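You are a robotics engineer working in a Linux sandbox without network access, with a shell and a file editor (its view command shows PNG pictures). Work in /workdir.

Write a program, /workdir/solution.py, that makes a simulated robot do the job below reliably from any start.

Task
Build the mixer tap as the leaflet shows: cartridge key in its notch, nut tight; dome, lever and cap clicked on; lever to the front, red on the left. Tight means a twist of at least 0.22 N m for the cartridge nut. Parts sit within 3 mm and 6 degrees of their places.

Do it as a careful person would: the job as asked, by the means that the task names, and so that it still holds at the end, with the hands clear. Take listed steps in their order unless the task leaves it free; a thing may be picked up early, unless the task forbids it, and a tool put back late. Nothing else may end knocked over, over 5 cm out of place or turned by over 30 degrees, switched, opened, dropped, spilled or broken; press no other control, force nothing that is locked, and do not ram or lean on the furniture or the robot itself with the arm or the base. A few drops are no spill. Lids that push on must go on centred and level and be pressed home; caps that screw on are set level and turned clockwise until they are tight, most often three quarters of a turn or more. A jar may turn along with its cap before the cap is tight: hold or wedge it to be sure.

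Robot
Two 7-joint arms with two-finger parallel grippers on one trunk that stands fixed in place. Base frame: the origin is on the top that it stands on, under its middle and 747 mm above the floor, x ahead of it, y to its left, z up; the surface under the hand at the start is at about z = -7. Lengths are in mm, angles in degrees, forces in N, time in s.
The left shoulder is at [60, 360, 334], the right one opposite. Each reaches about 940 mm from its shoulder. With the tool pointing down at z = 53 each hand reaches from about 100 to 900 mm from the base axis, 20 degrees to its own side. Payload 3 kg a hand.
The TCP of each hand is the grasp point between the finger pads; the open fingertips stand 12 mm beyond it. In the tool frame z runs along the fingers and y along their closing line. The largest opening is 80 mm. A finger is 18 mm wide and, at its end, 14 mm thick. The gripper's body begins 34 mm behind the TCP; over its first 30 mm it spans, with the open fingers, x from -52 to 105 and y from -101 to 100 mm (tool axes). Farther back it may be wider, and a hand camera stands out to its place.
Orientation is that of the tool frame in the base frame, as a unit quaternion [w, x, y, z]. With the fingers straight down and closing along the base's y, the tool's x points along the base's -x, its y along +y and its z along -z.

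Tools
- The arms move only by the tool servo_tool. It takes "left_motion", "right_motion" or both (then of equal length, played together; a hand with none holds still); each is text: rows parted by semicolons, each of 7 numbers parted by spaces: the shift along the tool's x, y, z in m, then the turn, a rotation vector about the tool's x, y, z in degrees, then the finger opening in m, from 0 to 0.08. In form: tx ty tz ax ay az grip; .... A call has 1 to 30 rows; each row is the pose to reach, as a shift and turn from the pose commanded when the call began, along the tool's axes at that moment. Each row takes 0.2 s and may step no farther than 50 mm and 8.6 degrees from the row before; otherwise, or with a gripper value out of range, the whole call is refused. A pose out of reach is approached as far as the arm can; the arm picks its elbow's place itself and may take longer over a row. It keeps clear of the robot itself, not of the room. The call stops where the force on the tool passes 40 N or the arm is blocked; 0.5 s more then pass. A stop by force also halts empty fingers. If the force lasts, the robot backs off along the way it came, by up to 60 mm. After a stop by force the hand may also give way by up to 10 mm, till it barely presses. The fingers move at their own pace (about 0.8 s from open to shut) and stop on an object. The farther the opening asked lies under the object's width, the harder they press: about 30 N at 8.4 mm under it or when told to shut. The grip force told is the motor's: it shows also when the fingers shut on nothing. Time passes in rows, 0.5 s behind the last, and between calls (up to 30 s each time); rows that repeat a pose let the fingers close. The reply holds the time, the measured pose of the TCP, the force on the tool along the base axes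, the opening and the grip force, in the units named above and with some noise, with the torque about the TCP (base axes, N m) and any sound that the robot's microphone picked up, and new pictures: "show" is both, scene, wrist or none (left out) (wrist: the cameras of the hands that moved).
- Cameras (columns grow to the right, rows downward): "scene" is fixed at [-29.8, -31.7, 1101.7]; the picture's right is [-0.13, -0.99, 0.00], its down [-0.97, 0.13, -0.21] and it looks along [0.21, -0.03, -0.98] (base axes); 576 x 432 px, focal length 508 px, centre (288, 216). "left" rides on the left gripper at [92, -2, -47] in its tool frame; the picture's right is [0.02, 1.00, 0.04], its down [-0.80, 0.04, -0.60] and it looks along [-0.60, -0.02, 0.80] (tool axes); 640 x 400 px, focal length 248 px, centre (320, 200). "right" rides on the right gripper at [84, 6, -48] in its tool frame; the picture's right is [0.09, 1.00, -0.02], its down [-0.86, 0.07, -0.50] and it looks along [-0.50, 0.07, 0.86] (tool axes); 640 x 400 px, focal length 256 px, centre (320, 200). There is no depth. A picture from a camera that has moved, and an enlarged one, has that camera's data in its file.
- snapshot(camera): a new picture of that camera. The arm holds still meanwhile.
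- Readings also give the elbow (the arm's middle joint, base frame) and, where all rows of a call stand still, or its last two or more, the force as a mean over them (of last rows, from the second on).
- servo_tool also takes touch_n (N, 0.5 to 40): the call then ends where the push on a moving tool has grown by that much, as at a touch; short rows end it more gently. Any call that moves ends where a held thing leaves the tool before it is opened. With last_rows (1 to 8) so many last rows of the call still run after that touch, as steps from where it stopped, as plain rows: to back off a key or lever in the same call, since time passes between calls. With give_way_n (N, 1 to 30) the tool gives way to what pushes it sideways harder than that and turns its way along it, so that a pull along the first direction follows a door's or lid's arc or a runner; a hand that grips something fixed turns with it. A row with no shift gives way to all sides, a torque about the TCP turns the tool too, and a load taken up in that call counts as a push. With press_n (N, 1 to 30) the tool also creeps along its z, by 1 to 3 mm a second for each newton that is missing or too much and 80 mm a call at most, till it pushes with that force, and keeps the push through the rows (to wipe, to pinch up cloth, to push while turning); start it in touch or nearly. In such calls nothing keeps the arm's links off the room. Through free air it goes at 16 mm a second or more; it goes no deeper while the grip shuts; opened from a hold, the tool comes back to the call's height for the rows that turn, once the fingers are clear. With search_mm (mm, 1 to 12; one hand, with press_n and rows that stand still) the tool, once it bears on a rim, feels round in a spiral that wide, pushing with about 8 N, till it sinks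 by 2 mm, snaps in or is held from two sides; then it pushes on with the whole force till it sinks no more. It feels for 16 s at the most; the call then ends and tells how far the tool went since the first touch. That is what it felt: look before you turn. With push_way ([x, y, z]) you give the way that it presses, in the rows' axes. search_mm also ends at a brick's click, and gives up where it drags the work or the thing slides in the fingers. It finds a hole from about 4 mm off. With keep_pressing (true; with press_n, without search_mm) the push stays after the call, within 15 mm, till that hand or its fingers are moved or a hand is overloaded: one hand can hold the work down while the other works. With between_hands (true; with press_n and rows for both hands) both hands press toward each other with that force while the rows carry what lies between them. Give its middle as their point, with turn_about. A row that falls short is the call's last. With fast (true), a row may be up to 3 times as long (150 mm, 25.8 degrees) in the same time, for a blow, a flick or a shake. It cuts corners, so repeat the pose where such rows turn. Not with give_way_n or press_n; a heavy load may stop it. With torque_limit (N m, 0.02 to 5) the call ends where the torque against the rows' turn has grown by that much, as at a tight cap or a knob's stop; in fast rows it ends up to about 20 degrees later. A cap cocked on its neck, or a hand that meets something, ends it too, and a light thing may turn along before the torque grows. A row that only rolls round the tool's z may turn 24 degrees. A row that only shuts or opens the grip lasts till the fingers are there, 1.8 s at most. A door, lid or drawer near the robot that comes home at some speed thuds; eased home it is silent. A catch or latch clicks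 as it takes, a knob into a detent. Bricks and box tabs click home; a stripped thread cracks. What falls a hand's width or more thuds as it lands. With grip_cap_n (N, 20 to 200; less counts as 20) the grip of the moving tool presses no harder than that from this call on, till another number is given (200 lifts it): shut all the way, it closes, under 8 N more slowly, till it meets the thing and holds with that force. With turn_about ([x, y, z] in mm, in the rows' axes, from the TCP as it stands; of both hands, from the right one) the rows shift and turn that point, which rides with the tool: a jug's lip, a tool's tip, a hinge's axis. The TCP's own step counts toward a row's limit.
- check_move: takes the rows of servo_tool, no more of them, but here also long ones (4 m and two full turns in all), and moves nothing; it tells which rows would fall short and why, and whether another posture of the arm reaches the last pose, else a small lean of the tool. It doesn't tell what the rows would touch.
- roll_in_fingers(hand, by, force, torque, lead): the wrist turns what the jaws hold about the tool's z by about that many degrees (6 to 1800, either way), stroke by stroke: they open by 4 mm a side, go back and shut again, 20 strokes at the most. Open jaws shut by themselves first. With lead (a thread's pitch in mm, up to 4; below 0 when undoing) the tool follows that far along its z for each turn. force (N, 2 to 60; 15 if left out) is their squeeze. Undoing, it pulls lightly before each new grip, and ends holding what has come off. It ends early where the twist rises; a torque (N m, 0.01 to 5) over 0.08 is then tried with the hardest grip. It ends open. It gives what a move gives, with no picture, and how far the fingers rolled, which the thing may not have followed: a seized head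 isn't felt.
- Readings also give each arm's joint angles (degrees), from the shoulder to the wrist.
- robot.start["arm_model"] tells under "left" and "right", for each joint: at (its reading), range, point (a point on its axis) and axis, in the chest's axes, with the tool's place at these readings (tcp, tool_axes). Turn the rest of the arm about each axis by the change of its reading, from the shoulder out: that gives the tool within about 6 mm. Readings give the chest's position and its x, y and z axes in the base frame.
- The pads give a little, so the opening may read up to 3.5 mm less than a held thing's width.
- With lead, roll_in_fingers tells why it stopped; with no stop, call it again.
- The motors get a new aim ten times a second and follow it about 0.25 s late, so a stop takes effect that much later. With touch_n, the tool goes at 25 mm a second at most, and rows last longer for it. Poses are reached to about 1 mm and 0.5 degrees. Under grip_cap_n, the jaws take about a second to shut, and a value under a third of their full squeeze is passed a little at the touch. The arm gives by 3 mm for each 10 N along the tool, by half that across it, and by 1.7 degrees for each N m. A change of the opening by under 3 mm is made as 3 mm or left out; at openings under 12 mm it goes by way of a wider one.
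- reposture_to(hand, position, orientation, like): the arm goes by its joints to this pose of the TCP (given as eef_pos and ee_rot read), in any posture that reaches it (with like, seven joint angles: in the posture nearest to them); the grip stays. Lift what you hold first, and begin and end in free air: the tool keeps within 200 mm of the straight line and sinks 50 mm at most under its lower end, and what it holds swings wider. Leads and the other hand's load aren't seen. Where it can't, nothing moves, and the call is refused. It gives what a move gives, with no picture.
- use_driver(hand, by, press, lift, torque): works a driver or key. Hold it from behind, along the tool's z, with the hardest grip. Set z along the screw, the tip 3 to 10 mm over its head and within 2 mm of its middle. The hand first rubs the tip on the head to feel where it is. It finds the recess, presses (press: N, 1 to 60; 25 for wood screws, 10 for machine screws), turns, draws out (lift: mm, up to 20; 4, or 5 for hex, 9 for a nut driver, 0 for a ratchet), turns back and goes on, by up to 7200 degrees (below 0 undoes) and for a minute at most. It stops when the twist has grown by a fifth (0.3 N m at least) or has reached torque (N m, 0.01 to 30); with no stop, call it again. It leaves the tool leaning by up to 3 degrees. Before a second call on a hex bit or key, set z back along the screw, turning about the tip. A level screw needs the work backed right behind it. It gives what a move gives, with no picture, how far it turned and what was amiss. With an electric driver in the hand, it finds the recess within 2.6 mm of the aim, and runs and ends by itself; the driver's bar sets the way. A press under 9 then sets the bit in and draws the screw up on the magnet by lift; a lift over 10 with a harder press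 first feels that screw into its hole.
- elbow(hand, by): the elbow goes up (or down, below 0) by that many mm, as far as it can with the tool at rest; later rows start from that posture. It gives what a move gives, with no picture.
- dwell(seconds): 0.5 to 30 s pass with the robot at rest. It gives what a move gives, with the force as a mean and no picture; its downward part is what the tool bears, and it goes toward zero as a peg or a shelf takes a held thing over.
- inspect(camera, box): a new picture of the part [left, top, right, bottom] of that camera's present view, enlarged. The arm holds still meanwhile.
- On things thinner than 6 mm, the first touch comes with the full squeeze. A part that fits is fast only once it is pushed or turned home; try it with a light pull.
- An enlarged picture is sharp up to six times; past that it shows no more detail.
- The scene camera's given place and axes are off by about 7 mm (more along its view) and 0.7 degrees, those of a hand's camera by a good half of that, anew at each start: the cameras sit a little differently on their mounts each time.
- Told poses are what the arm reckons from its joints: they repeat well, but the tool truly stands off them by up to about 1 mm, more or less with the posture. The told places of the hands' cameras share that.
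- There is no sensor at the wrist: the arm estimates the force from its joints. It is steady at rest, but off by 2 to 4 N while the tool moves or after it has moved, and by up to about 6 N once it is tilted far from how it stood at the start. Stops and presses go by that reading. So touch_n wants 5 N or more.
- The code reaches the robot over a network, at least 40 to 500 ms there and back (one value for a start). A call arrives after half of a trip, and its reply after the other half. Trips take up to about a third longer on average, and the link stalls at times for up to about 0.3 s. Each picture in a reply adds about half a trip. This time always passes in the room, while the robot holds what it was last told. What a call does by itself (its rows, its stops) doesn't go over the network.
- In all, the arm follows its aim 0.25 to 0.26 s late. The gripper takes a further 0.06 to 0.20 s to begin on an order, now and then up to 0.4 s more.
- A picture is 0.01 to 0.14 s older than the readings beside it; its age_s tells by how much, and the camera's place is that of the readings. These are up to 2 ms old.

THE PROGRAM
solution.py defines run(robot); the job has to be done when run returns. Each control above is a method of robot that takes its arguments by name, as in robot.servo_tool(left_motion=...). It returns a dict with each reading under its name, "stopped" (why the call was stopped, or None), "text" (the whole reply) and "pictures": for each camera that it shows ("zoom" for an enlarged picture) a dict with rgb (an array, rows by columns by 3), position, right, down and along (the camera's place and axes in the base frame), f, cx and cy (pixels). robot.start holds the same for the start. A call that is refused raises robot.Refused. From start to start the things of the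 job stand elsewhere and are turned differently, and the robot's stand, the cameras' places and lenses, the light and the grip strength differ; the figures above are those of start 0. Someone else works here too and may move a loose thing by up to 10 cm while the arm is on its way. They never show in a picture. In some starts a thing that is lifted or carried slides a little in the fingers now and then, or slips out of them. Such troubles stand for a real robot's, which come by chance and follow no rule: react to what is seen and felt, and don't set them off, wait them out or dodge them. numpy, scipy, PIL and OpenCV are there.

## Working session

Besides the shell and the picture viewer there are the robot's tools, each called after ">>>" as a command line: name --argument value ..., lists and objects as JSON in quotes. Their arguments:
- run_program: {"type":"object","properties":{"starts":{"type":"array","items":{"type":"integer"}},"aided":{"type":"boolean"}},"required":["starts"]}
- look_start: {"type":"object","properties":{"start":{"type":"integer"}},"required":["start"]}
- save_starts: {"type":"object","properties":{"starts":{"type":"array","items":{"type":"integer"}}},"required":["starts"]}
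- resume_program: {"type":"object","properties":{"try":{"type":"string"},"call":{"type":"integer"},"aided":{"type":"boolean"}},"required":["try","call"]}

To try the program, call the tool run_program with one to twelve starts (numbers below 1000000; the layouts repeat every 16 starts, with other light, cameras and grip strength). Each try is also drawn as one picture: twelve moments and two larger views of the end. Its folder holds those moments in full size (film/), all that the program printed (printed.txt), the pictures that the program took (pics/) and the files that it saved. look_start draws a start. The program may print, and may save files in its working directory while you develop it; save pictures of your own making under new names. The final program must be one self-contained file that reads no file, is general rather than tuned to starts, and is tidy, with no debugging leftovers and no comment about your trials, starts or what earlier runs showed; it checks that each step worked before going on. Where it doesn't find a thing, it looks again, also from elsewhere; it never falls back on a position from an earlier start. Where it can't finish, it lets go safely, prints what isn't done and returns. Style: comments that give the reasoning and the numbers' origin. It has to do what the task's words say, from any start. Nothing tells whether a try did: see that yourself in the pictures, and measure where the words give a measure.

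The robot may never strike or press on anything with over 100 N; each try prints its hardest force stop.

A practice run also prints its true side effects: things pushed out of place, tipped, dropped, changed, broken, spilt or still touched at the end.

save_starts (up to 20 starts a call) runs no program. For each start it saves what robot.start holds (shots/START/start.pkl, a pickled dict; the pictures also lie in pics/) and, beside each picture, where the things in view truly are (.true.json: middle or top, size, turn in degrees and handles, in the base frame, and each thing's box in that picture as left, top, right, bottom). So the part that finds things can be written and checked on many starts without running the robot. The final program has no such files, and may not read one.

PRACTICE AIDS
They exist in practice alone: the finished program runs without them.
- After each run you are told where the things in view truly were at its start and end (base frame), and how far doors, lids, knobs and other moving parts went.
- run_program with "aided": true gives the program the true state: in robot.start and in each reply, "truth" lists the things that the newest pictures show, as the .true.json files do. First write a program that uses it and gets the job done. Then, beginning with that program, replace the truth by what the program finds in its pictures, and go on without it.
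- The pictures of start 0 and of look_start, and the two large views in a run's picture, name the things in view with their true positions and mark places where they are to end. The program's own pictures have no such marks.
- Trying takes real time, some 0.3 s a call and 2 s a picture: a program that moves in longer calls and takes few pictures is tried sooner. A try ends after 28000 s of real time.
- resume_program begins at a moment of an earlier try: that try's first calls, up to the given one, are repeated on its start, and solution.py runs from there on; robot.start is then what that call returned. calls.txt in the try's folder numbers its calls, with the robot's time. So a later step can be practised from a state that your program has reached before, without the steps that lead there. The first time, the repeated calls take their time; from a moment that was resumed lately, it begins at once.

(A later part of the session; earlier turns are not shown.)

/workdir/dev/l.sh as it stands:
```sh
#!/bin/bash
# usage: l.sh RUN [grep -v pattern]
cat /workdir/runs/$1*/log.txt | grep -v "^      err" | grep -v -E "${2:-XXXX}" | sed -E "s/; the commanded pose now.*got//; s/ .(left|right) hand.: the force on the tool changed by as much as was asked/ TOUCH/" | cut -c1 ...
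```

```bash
    Step('nut', 'cartridge nut', -14.0, 46.6, 19.8, 7.1, 4.5, 8, 27),
    Step('stop', 'heat stop ring', -9.0, 32.6, 23.6, 14.7, 2.5, 20, 25),
    Step('dome', 'dome', -23.0, 53.2, 34.4, 16.6, 0.0, 30, 28, clicks=True),
    Step('lever', 'lever', -22.0, 45.4, 60.1, 45.8, 0.0, 30, 16, facing=180, clicks=True),
    Step('cap', 'red and blue cap', -7.5, 17.6, 58.8, 53.2, 1.3, 10, 0, facing=90, clicks=True),
]

TILTS = (0, -10, 10, -20, 20, -30, 30)  # of the hand, about the fingers' closing line
PLAY = 9.0    # how much wider than a part the fingers open
HOVER = 60.0  # how far over its grip a part is looked at
GIVE = 0.45   # mm for each N by which the aim has to lie beyond what the tool pushes on
CLOSE = 1.8   # a part this near to a height has got there: arm and pictures err by under 1 mm


@dataclass
class Plan:
    cost: float
    step: Step
    arm: Arm
    thing: Thing
    grip: np.ndarray  # the hand's pose in the part's frame
    spin: float       # where the part's x will point on the tap
    home: np.ndarray = None  # where the part lay when it was taken


class Job(Bench):
    def __init__(self, robot):
        super().__init__(robot)
        self.troubles = (Trouble, robot.Refused)
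        self.to_do = list(STEPS)
        self.plan = None      # for the part in hand, or else for the last one
        self.holding = False
        self.fast = False     # whether the last part on the tap has clicked or come tight
        self.stale = False    # whether the last survey may no longer hold

    def build(self):
        self.persist(self.prepare)
        while self.to_do:
            if self.to_do[0].kind == 'lever':  # its handle will be in the way
                self.persist(self.spout_to_front)
            self.persist(self.fit, self.to_do[0])
            self.to_do.pop(0)
        if abs(wrap(heading(self.spout.pose[:3, 0]) - self.back - 180)) > 2:
            self.persist(self.spout_to_front)

    def persist(self, action, *arguments, tries=7):
        for tries_left in reversed(range(tries)):
            try:
                return action(*arguments)
            except self.troubles as trouble:
                self.free_hands()
                if not tries_left:
                    raise
                print(f'Trying again: {trouble}')

    def prepare(self):
        self.rims = {}
        self.go_aloft()
        for arm in self.arms:
            arm.calibrate()
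        self.survey([step.kind for step in self.to_do])
        for arm in self.arms:
            self.make_way_for(arm)
            self.measure_tap(arm)

    def fit(self, step):
        if len(self.fitted) + len(self.to_do) == len(STEPS):  # it is not on the tap yet
            if self.stale or not any(thing.kind == step.kind for thing in self.loose):
                self.go_aloft()
                self.survey([other.kind for other in self.to_do])
            self.stale = True
            self.take(step)
            self.put()
            self.stale = False
            self.let_go()
        self.finish()

    @property
    def back(self):
        """The heading of the tap's back, square to the long side of its base."""
        return heading(self.base.pose[:3, 0])

    @property
    def spout(self):
        return next((thing for thing in self.fitted if thing.kind == 'spout'), None)

    # ---- Choosing a grip

    def seat(self, plan):
        """The hand's pose when the part that it holds is home."""
        return self.on_axis(plan.arm, shift(z=self.scale * plan.step.seat) @ turn(z=plan.spin) @ plan.grip)

    def over(self, step):
        """How far over its seat a part hangs well clear of the tap."""
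        seat = self.body.pose[2, 3] + self.scale * step.seat
        return self.top() + 18 + self.model(step.kind).height - seat

    def short(self, step, grip):
        """How far over its seat a part is let go. The palm has to stay off the body's rim."""
        palm = apply(grip, [(x, 0, -34) for x in (-22, 22)])[:, 2].min()
        return max(4 - palm - self.scale * step.seat, step.short)

    def plans(self, step, thing):
        """The ways to take a part and to fit it."""
        fingers, over = finger_points(self.scale * step.width + PLAY), self.over(step)
        at_part = self.terrain(coreless=[thing])
        at_tap = self.terrain(coreless=[self.body, *self.fitted], without=[thing])
        facing = (step.facing or 0) + (heading(self.body.pose[:3, 0]) if step.facing == 0 else self.back)
        floor = max(self.table, at_tap.heights[COARSE.index(thing.pose[:3, 3])])
        tips = np.clip(floor + 1.2 - thing.pose[2, 3], self.scale * step.tips, max(step.tips, -4))
        # The pads' grooves hold the spout's hub against its overhang best at these angles.
        yaws = range(0, 360, 45 if step.kind == 'spout' else 15)
        for arm, tilt in itertools.product(self.arms, TILTS):
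            depth = TIP * np.cos(np.radians(tilt)) + 7 * abs(np.sin(np.radians(tilt)))
            level = shift(z=tips + depth) @ DOWN @ turn(y=tilt)
            ends = {yaw: raised(self.seat(Plan(0, step, arm, thing, level, facing + yaw)),
                                self.short(step, level)) for yaw in yaws}
            end_costs = {yaw: effort(arm, ends[yaw], fingers, at_tap, over) for yaw in yaws}
            twists = {yaw: arm.twist(ends[yaw]) for yaw in yaws}
            for yaw in yaws:
                grip = turn(z=yaw) @ level
                start, twist = thing.pose @ grip, arm.twist(thing.pose @ grip)
                end = min(yaws if step.facing is None else [yaw],
                          key=lambda other: end_costs[other] + 0.01 * abs(twists[other] - twist))
                cost = effort(arm, start, fingers, at_part, 110) + end_costs[end]
                cost += abs(tilt) + 5 * (tilt != 0)
                cost += 0.02 * (gap(arm.pose, start) + abs(twist - arm.twist(arm.pose)))
                if step.kind == 'cartridge':  # the neck must not hide the key from the camera
                    cost += 40 * ramp(abs(wrap(yaw)), 80, 40)
                if cost < np.inf:
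                    yield Plan(cost, step, arm, thing, grip, facing + end - yaw)

    def ranked(self, step, things):
        plans = (plan for thing in things for plan in self.plans(step, thing))
        return sorted(plans, key=lambda plan: plan.cost)

    def choose(self, step, things, refused):
        """The easiest plan that the arm says it can follow."""
        for plan in self.ranked(step, things):
            arm, start, end = plan.arm, plan.thing.pose @ plan.grip, self.seat(plan)
            if len(refused) > 60 or any(arm is other and apart(pose, start) < 12 for other, pose in refused):
                continue
            self.make_way_for(arm)
            hover, over = raised(start, 110), raised(end, self.over(step))
            if arm.reaches([*arm.arc(arm.pose, hover, spacing=6)[1:], start,
                            *arm.arc(hover, over, spacing=6), raised(end, self.short(step, plan.grip))]):
                return plan
            refused.append((arm, start))
        raise Trouble(f'no hand gets at the {step.name}')

    # ---- Taking a part

    def approach(self, step):
        """Brings a hand over the part and measures it. The closer look may call for another
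        grip, and then for another look."""
        things, refused = [thing for thing in self.loose if thing.kind == step.kind], []
        if not things:
            raise Trouble(f'the {step.name} is not in sight')
        self.uncover(step, things)
        plan = self.choose(step, things, refused)
        for _ in range(4):
            arm, thing = plan.arm, plan.thing
            arm.opening = WIDE
            self.travel(arm, raised(thing.pose @ plan.grip, HOVER))
            if self.locate([arm.look(*thing.ball(8))], thing) < SEEN:
                self.mistaken.append(thing)
                raise Trouble(f'the {step.name} is not where it was seen')
            plan = self.choose(step, [thing], refused)
            if plan.arm is arm and apart(arm.pose, placed(thing.pose @ plan.grip, arm.pose[:3, 3])) < 12:
                return plan
        raise Trouble(f'no steady way to take the {step.name}')

    def take(self, step):
        plan = self.plan = self.approach(step)
        arm, plan.home = plan.arm, plan.thing.pose
        arm.set_opening(self.scale * step.width + PLAY)
        near = plan.thing.top() - plan.home[2, 3] - self.scale * step.tips + 6
        arm.move(plan.home @ shift(z=near) @ plan.grip, pace=5, touch_n=8)
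        stopped = arm.go(plan.home @ plan.grip, pace=3, touch_n=8)
        if stopped and apart(arm.pose, plan.home @ plan.grip) > 4:
            raise Trouble(f'the fingers met something on their way to the {step.name}')
        arm.set_opening(0)
        if not self.grips():
            raise Trouble(f'the fingers did not close on the {step.name}')
        plan.grip = inverse(plan.home) @ arm.pose
        self.check_hold()
        self.loose.remove(plan.thing)
        self.holding = True
        arm.move(plan.thing.pose @ shift(z=20) @ plan.grip, pace=4)  # off its stand
        if not self.grips():
            raise Trouble(f'the {step.name} slipped')

    def grips(self):
        """Whether the opening is the part's width, less what the pads give."""
        return -4 < self.plan.arm.width - self.scale * self.plan.step.width < 1.5

    def check_hold(self):
        """Measures how the part now sits in the fingers: it may slide or pivot between them."""
        plan = self.plan
        arm, thing = plan.arm, plan.thing
        thing.pose = arm.pose @ inverse(plan.grip)
        view = arm.look(*thing.ball(10, core=True))
        guesses = [arm.pose @ turn(y=tip) @ inverse(plan.grip) for tip in range(-30, 31, 3)]
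        pose, share = match([view], thing.model, guesses, (7, 0.8, 8), (4, 0.5, 4, 1, 8, 2),
                            keep=6, axes=arm.pose[:3, :3])
        if share < SEEN or not self.grips():
            raise Trouble(f'the {plan.step.name} does not sit well in the fingers')
        thing.pose, plan.grip = pose, inverse(pose) @ arm.pose

    def carry(self, target):
        plan = self.plan
        self.travel(plan.arm, target, [apply(inverse(plan.grip), plan.thing.underside())])

    def free_hands(self):
        """After a trouble: sets down what is held, and opens and lifts the hand."""
        if self.plan is None:
            return
        plan, arm = self.plan, self.plan.arm
        at_tap = gap(arm.pose, self.body.pose) < 20
        if self.holding and at_tap and not self.grips():
            self.let_go()  # it may well have fallen into place; `finish` will see
            return
        if self.holding and arm.width > 5:
            with contextlib.suppress(*self.troubles):
                if at_tap or gap(arm.pose, plan.home) > 20:
                    self.carry(raised(plan.home @ plan.grip, 45))
                arm.go(plan.home @ plan.grip, pace=3, touch_n=6)
        self.holding = False
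        arm.set_opening(max(arm.width, self.scale * plan.step.width) + PLAY)
        if arm.pose[2, 3] < self.top() + 15:
            arm.go(raised(arm.aim, 45), pace=10)

    # ---- Fitting it

    def put(self):
        """Carries the part over the tap, starts it gently, and pushes it as far as it can go
        in the fingers."""
        plan, step, arm = self.plan, self.plan.step, self.plan.arm
        over, started = self.over(step), self.scale * (step.entry - step.seat) - 4
        self.carry(raised(self.seat(plan), over))
        for _ in range(4):
            before = plan.grip
            self.check_hold()
            if apart(before, plan.grip) > 2.5:  # it has moved: make up for that and look again
                arm.move(raised(self.seat(plan), over), pace=5, touch_n=8)
                continue
            arm.move(raised(self.seat(plan), over - 10), pace=4, touch_n=8)
            if self.lower(raised(self.seat(plan), started), 10):
                break
            arm.move(raised(self.seat(plan), over), pace=5)
        else:
            raise Trouble(f'the {step.name} does not go on')
        arm.heard.clear()
        short = self.short(step, plan.grip)
        self.lower(raised(self.seat(plan), short), step.push, 0 if short else GIVE * step.push)

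    def lower(self, goal, force, beyond=0.0):
        """Lowers the hand to a goal and pushes on it. Where the part catches on an edge, it is
        jiggled, a little wider each time. Returns whether the hand got there."""
        arm = self.plan.arm
        for size in (0.0, 0.8, 1.4, 2.0):
            if size:
                self.jiggle(size)
            arm.push(raised(goal, -beyond), force)
            if not self.grips():
                raise Trouble(f'the {self.plan.step.name} slipped')
            if arm.pose[2, 3] - goal[2, 3] < CLOSE:
                return True
        return False

    def jiggle(self, size):
        """Circles the part and turns it to and fro under a push of 6 N."""
        arm = self.plan.arm
        axis, poses = (arm.aim @ inverse(self.plan.grip))[:3, 3], []
        for angle in np.linspace(0, 4 * np.pi, 25):
            radius = size * min(angle, 4 * np.pi - angle, 2) / 2
            poses.append(shift(*axis + (radius * np.cos(angle), radius * np.sin(angle), -6 * GIVE))
                         @ turn(z=4 * size * np.sin(angle / 2)) @ shift(*-axis) @ arm.aim)
        arm.servo(poses)

    def let_go(self):
        plan, arm = self.plan, self.plan.arm
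        plan.thing.pose = self.seat(plan) @ inverse(plan.grip)
        self.fitted.append(plan.thing)
        self.holding, self.fast = False, self.grips() and 'snap' in arm.heard
        arm.set_opening(self.scale * plan.step.width + PLAY)
        arm.go(raised(arm.aim, max(self.top() + 30 - arm.aim[2, 3], 30)), pace=12)

    def finish(self):
        """Looks at the last part put on, and screws or presses it till it is home."""
        step, thing = self.plan.step, self.fitted[-1]
        self.make_way_for(self.plan.arm)
        for efforts in range(4):
            pose = self.gauge(thing)
            if pose is None or self.askew(pose):
                self.fitted.pop()
                self.stale = pose is None
                self.loose += [] if pose is None else [Thing(thing.model, pose)]
                raise Trouble(f'the {step.name} does not sit on the tap as it should')
            high = pose[2, 3] - thing.pose[2, 3]
            if step.kind == 'nut':
                home = self.fast and high < CLOSE
            elif step.clicks:  # a click takes 1.4 mm; one that wasn't heard has to be seen
                home = self.fast or (efforts > 1 and high < 0.9)
            else:  # the spout will push the lower ring on ahead of it
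                home = high < (CLOSE if self.spout else 25)
            if home:
                return
            self.fast = self.screw(pose) if step.kind == 'nut' else self.press(pose)
        raise Trouble(f'the {step.name} does not go home')

    def askew(self, pose):
        """Whether the last part has to come off again."""
        step, seat = self.plan.step, self.fitted[-1].pose
        turned = abs(wrap(heading(pose[:3, 0]) - heading(seat[:3, 0])))
        if step.kind == 'ring' and pose[2, 3] < self.body.pose[2, 3]:
            return False
        return not self.fast and (gap(pose, seat) > 3 or lean(pose) > 8 or (
            step.kind != 'spout' and step.facing is not None and turned > (4 if step.kind == 'cap' else 8)))

    def gauge(self, thing):
        """The pose in which pictures show a part on the tap, or None."""
        arm, others = self.plan.arm, [t for t in (self.body, *self.fitted) if t is not thing]
        screens = [(other.model, other.pose) for other in others]
        core = self.model(thing.kind, screens=screens, round_only=True)
        highest = max(other.top() for other in others) + core.height + 5 - thing.pose[2, 3]
        near = [raised(thing.pose, z) for z in (0, 4, 8)]
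        far = [raised(thing.pose, z) @ turn(x, y) for z in np.arange(0, highest, 8)
               for x in range(-21, 22, 7) for y in range(-21, 22, 7)]
        arm.opening = WIDE
        fits = []
        for more in (0, 80):
            height = max(self.top() + 30, min(arm.aim[2, 3], self.top() + 80))
            self.travel(arm, self.over_tap(arm, height, hand_yaw(arm.pose) + more))
            view = arm.look(*thing.ball(25 if more else 14, core=True))
            fits.append((*match([view], core, near, (0.8, 0.8, 2.4), (0.5, 0.5, 3, 2, 2, 0)), view))
            if fits[-1][1] < 0.6:
                fits.append((*match([view], core, far, (6, 6, 4), (4, 4, 4, 5, 5, 0), 1.5, 8), view))
            if fits[-1][1] > 0.6:
                break
        pose, share, view = max(fits, key=lambda fit: fit[1])
        if share < SEEN:
            return None
        if thing.model.shape.marks and thing.kind != 'spout':
            model = self.model(thing.kind, screens=screens)
            pose, _ = best_turn([view], model, [pose @ turn(z=yaw) for yaw in range(0, 360, 2)])
            pose, _ = refine([view], model, pose, (0.5, 0.5, 1, 1, 1, 20))
        return pose

    def press(self, pose):
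        """Presses on a part with the fingertips. Returns whether it clicked."""
        step, arm = self.plan.step, self.plan.arm
        # A finger goes over the higher side of a part that leans.
        yaw = heading(pose[:3, 2]) + 90 if lean(pose) > 4 else hand_yaw(arm.pose)
        touch = self.over_tap(arm, self.fitted[-1].top(step.span) + TIP, yaw)
        high = pose[2, 3] - self.fitted[-1].pose[2, 3]
        arm.set_opening(self.scale * step.span)
        self.travel(arm, raised(touch, max(self.top() + 30 - touch[2, 3], high + 15)))
        arm.heard.clear()
        arm.go(raised(touch, high + 4), pace=4, touch_n=8)
        lowest = self.body.pose[2, 3] - 30  # the palm stays off the rim
        arm.push(raised(touch, max(-34 * GIVE, lowest - touch[2, 3])), 32, pace=1.5)
        arm.move(raised(touch, max(self.top() + 30 - touch[2, 3], high + 15)), pace=12)
        return 'snap' in arm.heard

    def screw(self, pose):
        """Screws the nut down. Returns whether it held against 0.4 N m, twice running: that is
        well over the 0.22 asked for, yet under what the pads can pass on."""
        arm = self.plan.arm
        grip = self.over_tap(arm, pose[2, 3] + self.scale * self.plan.step.tips + TIP, hand_yaw(arm.pose))
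        self.travel(arm, raised(grip, self.top() + 30 - grip[2, 3]))
        arm.set_opening(self.scale * self.plan.step.width + PLAY)
        arm.move(grip, pace=5, touch_n=10)
        if self.fast:  # tight though not down, so it is cocked on its thread
            arm.roll(-400, lead=-1.5)
        tight = False
        for _ in range(6):  # the thread has about four turns of 1.5 mm
            tight = arm.roll(600, lead=1.5, torque=0.4) and arm.reply['fingers rolled'] < 20
            if tight:
                break
        arm.move(raised(arm.aim, self.top() + 30 - arm.aim[2, 3]), pace=12)
        return tight

    # ---- The spout swivels

    def uncover(self, step, things):
        """Swings the spout aside if it hangs in the way to a part."""
        spout = self.spout
        if spout is None or min(gap(thing.pose, spout.pose) for thing in things) > 260:
            return
        was, terrain, costs = spout.pose, self.terrain(without=[self.body, *self.fitted]), {}
        for by in (0, -45, 45, -90, 90):
            sweep = [apply(was @ turn(z=part), spout.underside()) for part in np.linspace(0, by, 19)]
            if by == 0 or (costs[0] > 50 and terrain.overlap(np.vstack(sweep), 5) < 0):
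                spout.pose = was @ turn(z=by)
                best = min((plan.cost for plan in self.ranked(step, things)), default=np.inf)
                costs[by] = best + 35 * (by != 0) + abs(by) / 10
        spout.pose = was
        by = min(costs, key=costs.get)
        if by:
            self.swing_spout(by)

    def spout_to_front(self):
        self.swing_spout(wrap(self.back + 180 - heading(self.spout.pose[:3, 0])))

    def swing_spout(self, by):
        """Swivels the spout, with the top of its bend between the fingertips."""
        spout, tube = self.spout, 21.0 * self.scale
        terrain, fingers = self.terrain(without=[spout]), finger_points(60)
        ways = []
        for arm, side, tilt in itertools.product(self.arms, (0, 180), range(-50, 51, 10)):
            grip = shift(106 * self.scale, 0, 13) @ turn(z=side) @ DOWN @ turn(y=tilt)
            poses = [spout.pose @ turn(z=part) @ grip for part in np.linspace(0, by, int(abs(by) / 3) + 2)]
            cost = max(effort(arm, pose, fingers, terrain, 40) for pose in poses[::3] + poses[-1:])
            if cost < np.inf:
                ways.append((cost + abs(tilt) + 0.02 * gap(arm.pose, poses[0]), arm, poses))
        for _, arm, poses in sorted(ways, key=lambda way: way[0]):
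            self.make_way_for(arm)
            if arm.reaches(arm.arc(arm.pose, raised(poses[0], 40), spacing=6)[1:] + poses[::4]):
                break
        else:
            raise Trouble('no hand gets at the spout')
        arm.opening = 60.0
        self.travel(arm, raised(poses[0], 40))
        try:
            arm.move(poses[0], pace=5, touch_n=10)
            arm.set_opening(tube + 1.5)
            arm.move(*poses[1:], touch_n=20)
            spout.pose = spout.pose @ turn(z=by)
            arm.set_opening(0)  # this centres the tube, and proves that it has come along
            if abs(arm.width - tube) > 4:
                raise Trouble('the spout is not between the fingers')
        finally:
            arm.set_opening(50)
            arm.go(raised(arm.aim, 40), pace=15)


def run(robot):
    job = Job(robot)
    try:
        job.build()
        print('The tap is built.')
    except job.troubles as trouble:
        print(f'Giving up: {trouble}')
        print('Not done:', ', '.join(step.name for step in job.to_do) or 'spout to the front')
    for arm in job.arms:
        with contextlib.suppress(*job.troubles):
            job.park(arm)
E
python3 - <<'E'
s=open('src/1_head.py').read()
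s=s.replace("import functools\n","import contextlib\nimport functools\n").replace("import re\n","")
s=s.replace("def inverse(pose):","def raised(pose, by):\n    return shift(z=by) @ pose\n\n\ndef inverse(pose):")
open('src/1_head.py','w').write(s)
s=open('src/3_vision.py').read()
s=s.replace("def ramp(value","SEEN = 0.5  # the share of a shape's edges that has to be found; chance gives 0.2 to 0.4\n\n\ndef ramp(value")
open('src/3_vision.py','w').write(s)
s=open('src/4_survey.py').read()
s=s.replace('''    def plan(self, view, image, z):''','''    def near(self, pose, radius):
        return np.linalg.norm(self.xy - np.float32(pose[:2, 3]), axis=-1) < radius

    def plan(self, view, image, z):''')
s=s.replace('''@dataclass(eq=False)
class Thing:''','''def ground_heights(views, table, walls, known):
    """The z of all but the tap and its parts, which cover the `known` cells. The parts' board is
    12 mm thick. Whatever else covers the top is taken to be as high as a carton."""
    wood = opened(shown_as(views, 'warm', table + 12), COARSE.disc(3))
    wood = ~opened(~wood, COARSE.disc(10))
    board = wood & (distance_from(opened(wood, COARSE.disc(45))) < 25)
    robot = robot_heights()
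    apart_from_all = distance_from(known | board | (walls > 0) | (robot > 0)) > 45
    others = opened(~shown_as(views, 'green', table) & apart_from_all & (COARSE.xy[..., 0] > 200),
                    COARSE.disc(10))
    layers = (robot, 0), (walls, table), (12 * board, table), (80 * others, table)
    return np.max([np.where(layer > 0, layer + foot, FREE) for layer, foot in layers], axis=0)


@dataclass(eq=False)
class Thing:''')
s=s.replace('''    def ball(self, margin''','''    def top(self, span=0.0):
        """The z of the top of its round core, outside of a circle that wide."""
        tops = [top for _, outer, _, top in self.model.shape.solids if outer > span / 2]
        return self.pose[2, 3] + self.model.scale * max(tops)

    def ball(self, margin''')
s=s.replace('''            *middle, z = model.world(self.pose, top)
            inside = np.linalg.norm(COARSE.xy - np.float32(middle), axis=-1) < radius * model.scale
            result[inside] = np.maximum(result[inside], z)''','''            middle = shift(*model.world(self.pose, top))
            inside = COARSE.near(middle, radius * model.scale)
            result[inside] = np.maximum(result[inside], middle[2, 3])''')
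open('src/4_survey.py','w').write(s)
s=open('src/5_arm.py').read()
s=s.replace("        self.palette = None\n","        self.palette = None\n        self.heard = []\n")
s=s.replace("        self.joints = np.array(reply[self.side + '_joint angles'])\n","        self.joints = np.array(reply[self.side + '_joint angles'])\n        self.heard += re.findall(r'\\w+', str(reply.get('heard', '')))\n")
s=s.replace('''    def set_opening(self, opening, **options):
        self.opening = float(np.clip(opening, 0, WIDE))
        self.servo([self.aim] * 3, **options)
''','''    def push(self, target, force, pace=2.0):
        """Goes down to a target or till it pushes with that force, and eases off again."""
        self.go(target, pace=pace, touch_n=force)
        sunk = self.pose[2, 3] - self.aim[2, 3]
        if sunk > 1.5:
            self.go(raised(self.aim, sunk))

    def set_opening(self, opening):
        self.opening = float(np.clip(opening, 0, WIDE))
        self.servo([self.aim] * 3)

    def roll(self, by, **options):
        """Turns what lies between the fingers, with the hardest squeeze: under a lighter one
        the pads slide round unnoticed. Returns whether the twist stopped it."""
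        self.read(self.robot.roll_in_fingers(hand=self.side, by=by, force=30, **options))
        self.opening = min(self.width, WIDE)
        self.forget_aim()
        return 'twist' in (self.reply['stopped'] or '')
''')
s=s.replace("        views = []\n        for opening, sides","        views, self.mount = [], self.told_mount\n        for opening, sides")
s=s.replace("for rows in np.array_split(poses, -(-len(poses) // 20)):  # 20 rows: under half a turn","most = 30 if pace < 10 else 20  # rows to a call; 20 long ones make under half a turn\n        for rows in np.array_split(poses, -(-len(poses) // most)):")
open('src/5_arm.py','w').write(s)
s=open('src/1_head.py').read()
s=s.replace("import itertools\n","import itertools\nimport re\n")
open('src/1_head.py','w').write(s)
s=open('dev/rec.py').read()
s=s[:s.index('def dump(')]+'''
def dump(job,name):
    T=lambda t:t and (t.kind,t.pose)
    st={k:vars(job)[k] for k in('table','scale','ground','fast','stale')}
    arms=[{k:(vars(v) if k=='palette' else v) for k,v in vars(a).items() if k not in('robot','reply')} for a in job.arms]
    pickle.dump((st,arms,[job.rims.get(a) for a in job.arms],[T(t) for t in job.loose],[T(t) for t in job.fitted],T(job.body),T(job.base),job.arms[0].robot.n),open(f'state_{name}.pkl','wb'))
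    log('STATE',name,'call',job.arms[0].robot.n)
def undump(robot,run,name):
    import glob
    st,arms,rims,loose,fitted,body,base,n=pickle.load(open(glob.glob(f'/workdir/runs/{run}*/state_{name}.pkl')[0],'rb'))
    job=Job.__new__(Job);vars(job).update(st,arms=[],mistaken=[],lookouts=itertools.cycle(LOOKOUTS[1:]+LOOKOUTS[:1]),plan=None,holding=False,to_do=STEPS[len(fitted):])
    if robot: robot=Spy(robot);robot.n=n;job.troubles=(Trouble,robot.Refused);r=robot.dwell(seconds=.5)
    for d in arms:
        a=Arm.__new__(Arm);vars(a).update(d);a.robot=robot;a.palette=Palette.__new__(Palette);vars(a.palette).update(d['palette']);job.arms.append(a)
        if robot:
            a.read(r)
            if apart(a.aim,a.pose)>2.5: a.forget_aim()
    T=lambda t:Thing(job.model(t[0]),t[1])
    job.rims=dict(zip(job.arms,rims));job.loose=[T(t) for t in loose];job.fitted=[T(t) for t in fitted];job.body=T(body);job.base=T(base);return job
def wrapm(cls,name):
    old=getattr(cls,name)
    def deco(f): setattr(cls,name,lambda self,*a,**k:f(lambda:old(self,*a,**k),self,*a,**k))
    return deco
_match=match;_sh=[]
def match(*a,**k):
    r=_match(*a,**k);_sh.append(round(r[1],2));_sh[:-6]=[];_fit[0]=r[0];return r
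_fit=[None]
_find=find
def find(v,m,*a,**k):
    r=_find(v,m,*a,**k);log('  FIND',m.kind,r[0] is not None and P(r[0]),round(r[1],2));return r
@wrapm(Arm,'servo')
def _(f,s,*a,**k): r=f();log('      err',(s.pose-s.aim)[:3,3],rotation_vector(s.pose@inverse(s.aim)));return r
@wrapm(Bench,'measure_tap')
def _(f,s,a): f();log('TAP %.3f'%s.scale,s.rims[a].ravel(),P(s.body.pose),'back %.1f'%s.back,_sh[-1])
@wrapm(Bench,'locate')
def _(f,s,v,t): p=t.pose;r=f();log('LOCATE',t.kind,'v%d'%v[-1].n,P(p),'->',P(t.pose),round(r,2));return r
@wrapm(Job,'approach')
def _(f,s,st): p=f();log('PLAN',p.arm.side,round(p.cost),P(p.thing.pose@p.grip),'rel',P(p.grip),round(p.spin));return p
@wrapm(Job,'check_hold')
def _(f,s):
    g=s.plan.grip
    try: f()
    finally: d=inverse(s.plan.arm.pose)@_fit[0]@g;log('HOLD',s.plan.step.kind,'v%d'%_n[0],d[:3,3].round(1),rotation_vector(d).round(1),_sh[-1],'w',s.plan.arm.width)
@wrapm(Job,'lower')
def _(f,s,goal,*a): r=f();p=s.plan;log('LOWER',p.step.kind,r,(p.arm.pose-goal)[:3,3].round(1),p.arm.heard);return r
@wrapm(Job,'jiggle')
def _(f,s,size): p=s.plan;log('JIGGLE',p.step.kind,size,'H %.1f'%(((p.arm.pose@inverse(p.grip))[2,3]-s.body.pose[2,3])/s.scale),(p.arm.pose-s.seat(p))[:2,3]);f()
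@wrapm(Job,'gauge')
def _(f,s,t):
    _sh.clear();p=f();log('GAUGE',t.kind,'v%d'%_n[0],p is not None and '%s l%.1f y%.1f'%((p-t.pose)[:3,3].round(1),lean(p),wrap(heading(p[:3,0])-heading(t.pose[:3,0]))),*_sh);return p
for _name in ('press','screw','swing_spout'):
    @wrapm(Job,_name)
    def _(f,s,a,_name=_name): r=f();log(_name.upper(),a if _name[1]=='w' else '',r);return r
@wrapm(Job,'fit')
def _(f,s,step):
    k=9-len(s.to_do)
    if not os.path.exists(f'state_{k}.pkl'): dump(s,k)
    f()
@wrapm(Job,'free_hands')
def _(f,s): log('TROUBLE',str(sys.exc_info()[1])[:200]);f()
_Job_init=Job.__init__
Job.__init__=lambda s,robot:_Job_init(s,Spy(robot))
'''
open('dev/rec.py','w').write(s)
E
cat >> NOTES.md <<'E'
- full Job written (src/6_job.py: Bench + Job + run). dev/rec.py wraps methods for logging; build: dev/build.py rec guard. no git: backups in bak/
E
python3 dev/build.py rec guard && python3 -c "import solution" && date
```

```text
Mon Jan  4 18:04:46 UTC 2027
```

>>> run_program --starts '[1]'

```text
start 1: the program ran to its end; ended at 826 s after 316 calls; force stops 0; side effects: none; picture: runs/028_start1/film.png
truly, at the start (base frame, mm): glide ring middle [209.0, 197.0, 17.0], turned 118.0 degrees; swivel spout middle [233.0, -141.0, 19.0], turned 42.0 degrees; glide ring middle [257.0, 147.0, 17.0], turned 146.0 degrees; mixer cartridge middle [477.0, -407.0, 27.0], turned -20.0 degrees; heat stop ring middle [308.0, 96.0, 18.0], turned 13.0 degrees; cartridge nut middle [381.0, -442.0, 5.0], turned -75.0 degrees; dome cover middle [440.0, -151.0, 10.0], turned -160.0 degrees; mixer lever middle [475.0, -337.0, 13.0], turned -122.0 degrees; red and blue index cap middle [291.0, -222.0, 3.0], turned 74.0 degrees; leaflet middle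 [642.0, -59.0, 129.0], turned -77.0 degrees; tap grease carton middle [553.0, 464.0, 16.0], turned -68.0 degrees; tap parts board middle [289.0, 177.0, 12.0], turned -45.0 degrees
truly, at the end (base frame, mm): glide ring middle [350.0, -120.0, 76.0], turned 88.0 degrees; swivel spout middle [300.0, -131.0, 66.0], turned -78.0 degrees; glide ring middle [351.0, -121.0, 35.0], turned 114.0 degrees; heat stop ring middle [351.0, -120.0, 100.0], turned -4.0 degrees; dome cover middle [350.0, -121.0, 92.0], turned -155.0 degrees; mixer lever middle [320.0, -128.0, 123.0], turned -77.0 degrees; red and blue index cap middle [351.0, -120.0, 134.0], turned -77.0 degrees
Trying again: the upper glide ring does not sit well in the fingers
The tap is built.
```

```bash
cd /workdir; cat runs/028*/crash.txt; W=170 dev/l.sh 028 "^ #|   view"
```

```text
  FIND body [350.1 -121.1 87.9|y5.3 l0.0] 0.48
  FIND cartridge [476.9 -407.9 8.2|y-29.0 l0.0] 0.2
  FIND stop [307.2 96.4 21.2|y-0.0 l0.0] 0.69
  FIND cap [289.9 -222.8 6.3|y-108.1 l0.0] 0.5
  FIND lever [501.6 -354.9 20.5|y147.5 l0.0] 0.44
  FIND ring [208.0 197.5 18.9|y-0.0 l0.0] 0.75
  FIND ring [256.0 147.7 19.2|y0.0 l0.0] 0.75
  FIND nut [380.2 -443.9 11.6|y0.0 l0.0] 0.72
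  FIND spout [198.8 -104.6 31.2|y-46.1 l7.4] 0.4
  FIND dome [439.8 -151.3 20.5|y1.9 l0.0] 0.46
TAP 0.953 [ 350.7  -120.4    88.35  350.42 -120.44   88.35  350.67 -120.89   88.35] [350.5 -120.5 88.3|y11.8 l0.0] back 12.6 0.72
TAP 0.953 [ 350.57 -120.82   88.69  350.45 -120.73   88.69  350.48 -120.76   88.69] [350.5 -120.8 88.7|y12.6 l0.0] back 12.6 0.87
STATE 0 call 44
LOCATE ring v15 [256.0 147.7 19.2|y0.0 l0.0] -> [256.3 147.5 19.8|y-0.0 l0.1] 0.92
PLAN right 0 [256.3 147.5 23.7|y-0.0 l0.1] rel [0.0 0.0 3.9|y0.0 l0.0] 328
HOLD ring v16 [-2.2 -0.2  1.5] [ 0.  -0.2  0. ] 0.85 w 47.6
HOLD ring v17 [ 0.3 -0.   5.3] [-0.1  0.4 -0. ] 0.86 w 47.3
HOLD ring v18 [ 0.  0. -0.] [0. 0. 0.] 0.87 w 47.3
JIGGLE ring 0.8 H 4.5 [0.19 0.08]
LOWER ring True [ 1.1 -1.1 -0.5] []
LOWER ring True [ 1.4 -1.   1.2] []
GAUGE ring v19 [-0.1  0.3  0.2] l0.2 y-0.0 0.75
STATE 1 call 68
LOCATE spout v20 [198.8 -104.6 31.2|y-46.1 l7.4] -> [201.4 -106.4 32.5|y-46.3 l13.1] 0.81
PLAN left 0 [200.3 -104.7 23.7|y-46.8 l13.1] rel [0.0 0.0 -9.0|y0.0 l0.0] 193
HOLD spout v21 [ 0.5  0.1 -0.9] [ 0.1 -0.5  0.7] 0.93 w 49.1
HOLD spout v22 [-0. -0.  0.] [ 0.   0.  -0.4] 0.89 w 49.1
JIGGLE spout 0.8 H 34.9 [-0.01  0.03]
JIGGLE spout 1.4 H 33.1 [-1.51 -0.27]
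LOWER spout True [-1.7 -0.4 -1.2] []
LOWER spout True [-1.9 -0.5 -0.7] []
GAUGE spout v23 [-0.3 -0.2  0.9] l1.3 y-0.0 0.87
STATE 2 call 99
LOCATE ring v24 [208.0 197.5 18.9|y-0.0 l0.0] -> [208.6 197.5 20.0|y0.1 l0.4] 0.98
PLAN right 0 [208.6 197.5 23.8|y75.1 l0.4] rel [0.0 0.0 3.9|y75.0 l0.0] -32
HOLD ring v25 [ 1.8 -1.  -1.7] [ 0.1  2.2 -0. ] 0.43 w 48.1
TROUBLE the upper glide ring does not sit well in the fingers
  FIND cartridge [476.0 -408.3 28.4|y70.5 l0.0] 0.47
  FIND stop [311.5 96.6 21.1|y0.0 l0.0] 0.6
  FIND cap [289.5 -220.4 8.9|y-104.0 l0.0] 0.44
  FIND lever [502.5 -354.2 17.2|y146.7 l0.0] 0.48
  FIND ring [211.3 197.5 20.1|y0.0 l0.0] 0.69
  FIND nut [379.4 -441.1 18.5|y-0.0 l0.0] 0.75
  FIND dome [439.5 -150.5 21.9|y37.0 l0.0] 0.49
LOCATE ring v28 [211.3 197.5 20.1|y0.0 l0.0] -> [211.4 196.9 19.8|y0.0 l0.4] 0.99
PLAN right 0 [211.5 196.9 23.7|y75.0 l0.4] rel [0.0 0.0 3.9|y75.0 l0.0] -32
HOLD ring v29 [-0.6 -1.2  0. ] [ 0.  -0.5  0. ] 0.82 w 48.1
HOLD ring v30 [ 0.1 -0.  -0. ] [-0.   0.3 -0. ] 0.8 w 48.1
LOWER ring True [-0.1 -0.5 -0.7] []
LOWER ring True [-0.1  0.1  0. ] []
GAUGE ring v31 [-0.4  0.2  0.6] l2.0 y-0.0 0.78
STATE 3 call 153
LOCATE cartridge v32 [476.0 -408.3 28.4|y70.5 l0.0] -> [477.1 -407.8 29.6|y70.1 l0.3] 0.92
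PLAN right 0 [477.0 -407.8 43.0|y160.1 l0.3] rel [0.0 0.0 13.4|y90.0 l0.0] 13
HOLD cartridge v33 [ 0.8  0.9 -0.4] [-0.2 -0.3 -0. ] 0.8 w 20.5
HOLD cartridge v34 [0.1 0.1 0. ] [ 0.1 -0.1  0. ] 0.89 w 20.3
LOWER cartridge True [ 0.1 -0.3 -0.3] []
LOWER cartridge True [ 0.5 -0.2  0.8] []
GAUGE cartridge v35 [ 0.5 -0.   0.6] l0.5 y1.6 0.89
STATE 4 call 174
LOCATE nut v36 [379.4 -441.1 18.5|y-0.0 l0.0] -> [380.5 -442.7 14.4|y-0.0 l0.3] 0.92
PLAN right 7 [380.5 -442.7 13.0|y45.0 l0.3] rel [0.0 0.0 -1.3|y45.0 l0.0] 58
HOLD nut v37 [-0.2  0.8  0.4] [ 0.1 -0.1 -0. ] 0.82 w 43.7
HOLD nut v38 [-0.  0.  0.] [ 0.  0. -0.] 0.73 w 43.7
LOWER nut True [ 0.5 -0.3  0. ] []
LOWER nut True [ 0.1 -0.6  0.2] []
GAUGE nut v39 [ 0.  -0.6  4.2] l0.4 y-0.0 0.89
SCREW  True
GAUGE nut v40 [-0.1 -0.6  0.6] l0.5 y0.0 0.83
STATE 5 call 202
LOCATE stop v41 [311.5 96.6 21.1|y0.0 l0.0] -> [313.2 95.2 22.1|y-0.0 l0.7] 0.94
PLAN right 0 [313.2 95.3 25.5|y105.0 l0.7] rel [0.0 0.0 3.4|y105.0 l0.0] -17
HOLD stop v42 [-0.7 -0.1  0.4] [-0.1 -0.6 -0. ] 0.84 w 30.2
HOLD stop v43 [ 0.2 -0.  -0.1] [-0.   0.2 -0. ] 0.79 w 30.2
LOWER stop True [ 0.2  0.4 -0.2] []
LOWER stop True [ 0.4  0.2 -0. ] []
GAUGE stop v44 [ 0.3 -0.   0.7] l0.3 y0.0 0.9
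STATE 6 call 221
LOCATE dome v45 [439.5 -150.5 21.9|y37.0 l0.0] -> [440.1 -150.9 22.9|y37.0 l0.1] 0.76
PLAN right 4 [440.1 -150.8 13.0|y157.0 l0.1] rel [0.0 0.0 -9.9|y120.0 l0.0] 43
HOLD dome v46 [-0.4  0.5 -0.1] [-0.2  0.1  0. ] 0.88 w 49.9
HOLD dome v47 [ 0.1  0.  -0. ] [-0.1 -0.2 -0. ] 0.86 w 49.9
LOWER dome True [-0.2  0.4  0. ] []
LOWER dome True [ 0.6  0.1 -3.3] ['snap']
GAUGE dome v48 [ 0.3 -0.   0.6] l0.2 y0.0 0.89
SWING_SPOUT 0.0 None
STATE 7 call 254
LOCATE lever v49 [502.5 -354.2 17.2|y146.7 l0.0] -> [501.3 -353.4 23.0|y146.9 l0.9] 0.7
PLAN right 0 [501.4 -353.5 14.0|y-18.1 l0.9] rel [0.0 0.0 -9.0|y-165.0 l0.0] 193
HOLD lever v50 [ 0.  -0.2  0.1] [-0.1  0.9  0.3] 0.83 w 42.4
HOLD lever v51 [-0. -0.  0.] [0. 0. 0.] 0.76 w 42.4
LOWER lever True [0.5 0.1 0. ] ['snap']
LOWER lever True [0.4 0.6 0. ] ['snap']
GAUGE lever v52 [-0.1  0.1  0.8] l0.2 y1.6 0.7
STATE 8 call 278
LOCATE cap v53 [289.5 -220.4 8.9|y-104.0 l0.0] -> [290.9 -221.9 9.1|y-106.6 l1.3] 0.89
PLAN left 61 [290.8 -221.7 15.6|y118.5 l18.7] rel [0.0 0.0 6.5|y-135.0 l20.0] 103
HOLD cap v54 [0.1 1.1 0.3] [-0.3 -1.2  0.5] 0.83 w 15.3
HOLD cap v55 [ 0.3  0.1 -0.1] [ 0.1  0.2 -0.1] 0.83 w 14.8
JIGGLE cap 0.8 H 58.9 [ 0.14 -0.81]
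LOWER cap True [-0.2  0.3  0.7] []
LOWER cap True [-0.2  0.3  0.7] []
GAUGE cap v56 [-0.4  0.1  1.5] l0.7 y0.9 0.76
PRESS  True
GAUGE cap v57 [-0.2  0.4  0.6] l0.6 y0.6 0.77cat: 'runs/028*/crash.txt': No such file or directory
```

```bash
cd /workdir && ls && wc -l src/* dev/*.py
```

```text
bak
dev
pics
runs
shots
solution.py
src
start0
    86 src/1_head.py
   126 src/2_shapes.py
   340 src/3_vision.py
   252 src/4_survey.py
   233 src/5_arm.py
   665 src/6_job.py
    29 dev/ba.py
    22 dev/body1.py
     5 dev/build.py
    18 dev/data.py
    35 dev/geo2.py
     6 dev/guard.py
    41 dev/lib0.py
    28 dev/mkdata.py
    14 dev/mont.py
    11 dev/notch.py
    23 dev/padgeo.py
    48 dev/prof.py
    88 dev/rec.py
    14 dev/show.py
  1702 dev/sol.py
    15 dev/t_det.py
    28 dev/t_pad.py
    24 dev/t_pad2.py
     9 dev/v.py
    55 dev/vis0.py
    29 dev/x1.py
    15 dev/x2.py
     7 dev/x3.py
    15 dev/x_survey.py
    14 dev/xput.py
  3997 total
```

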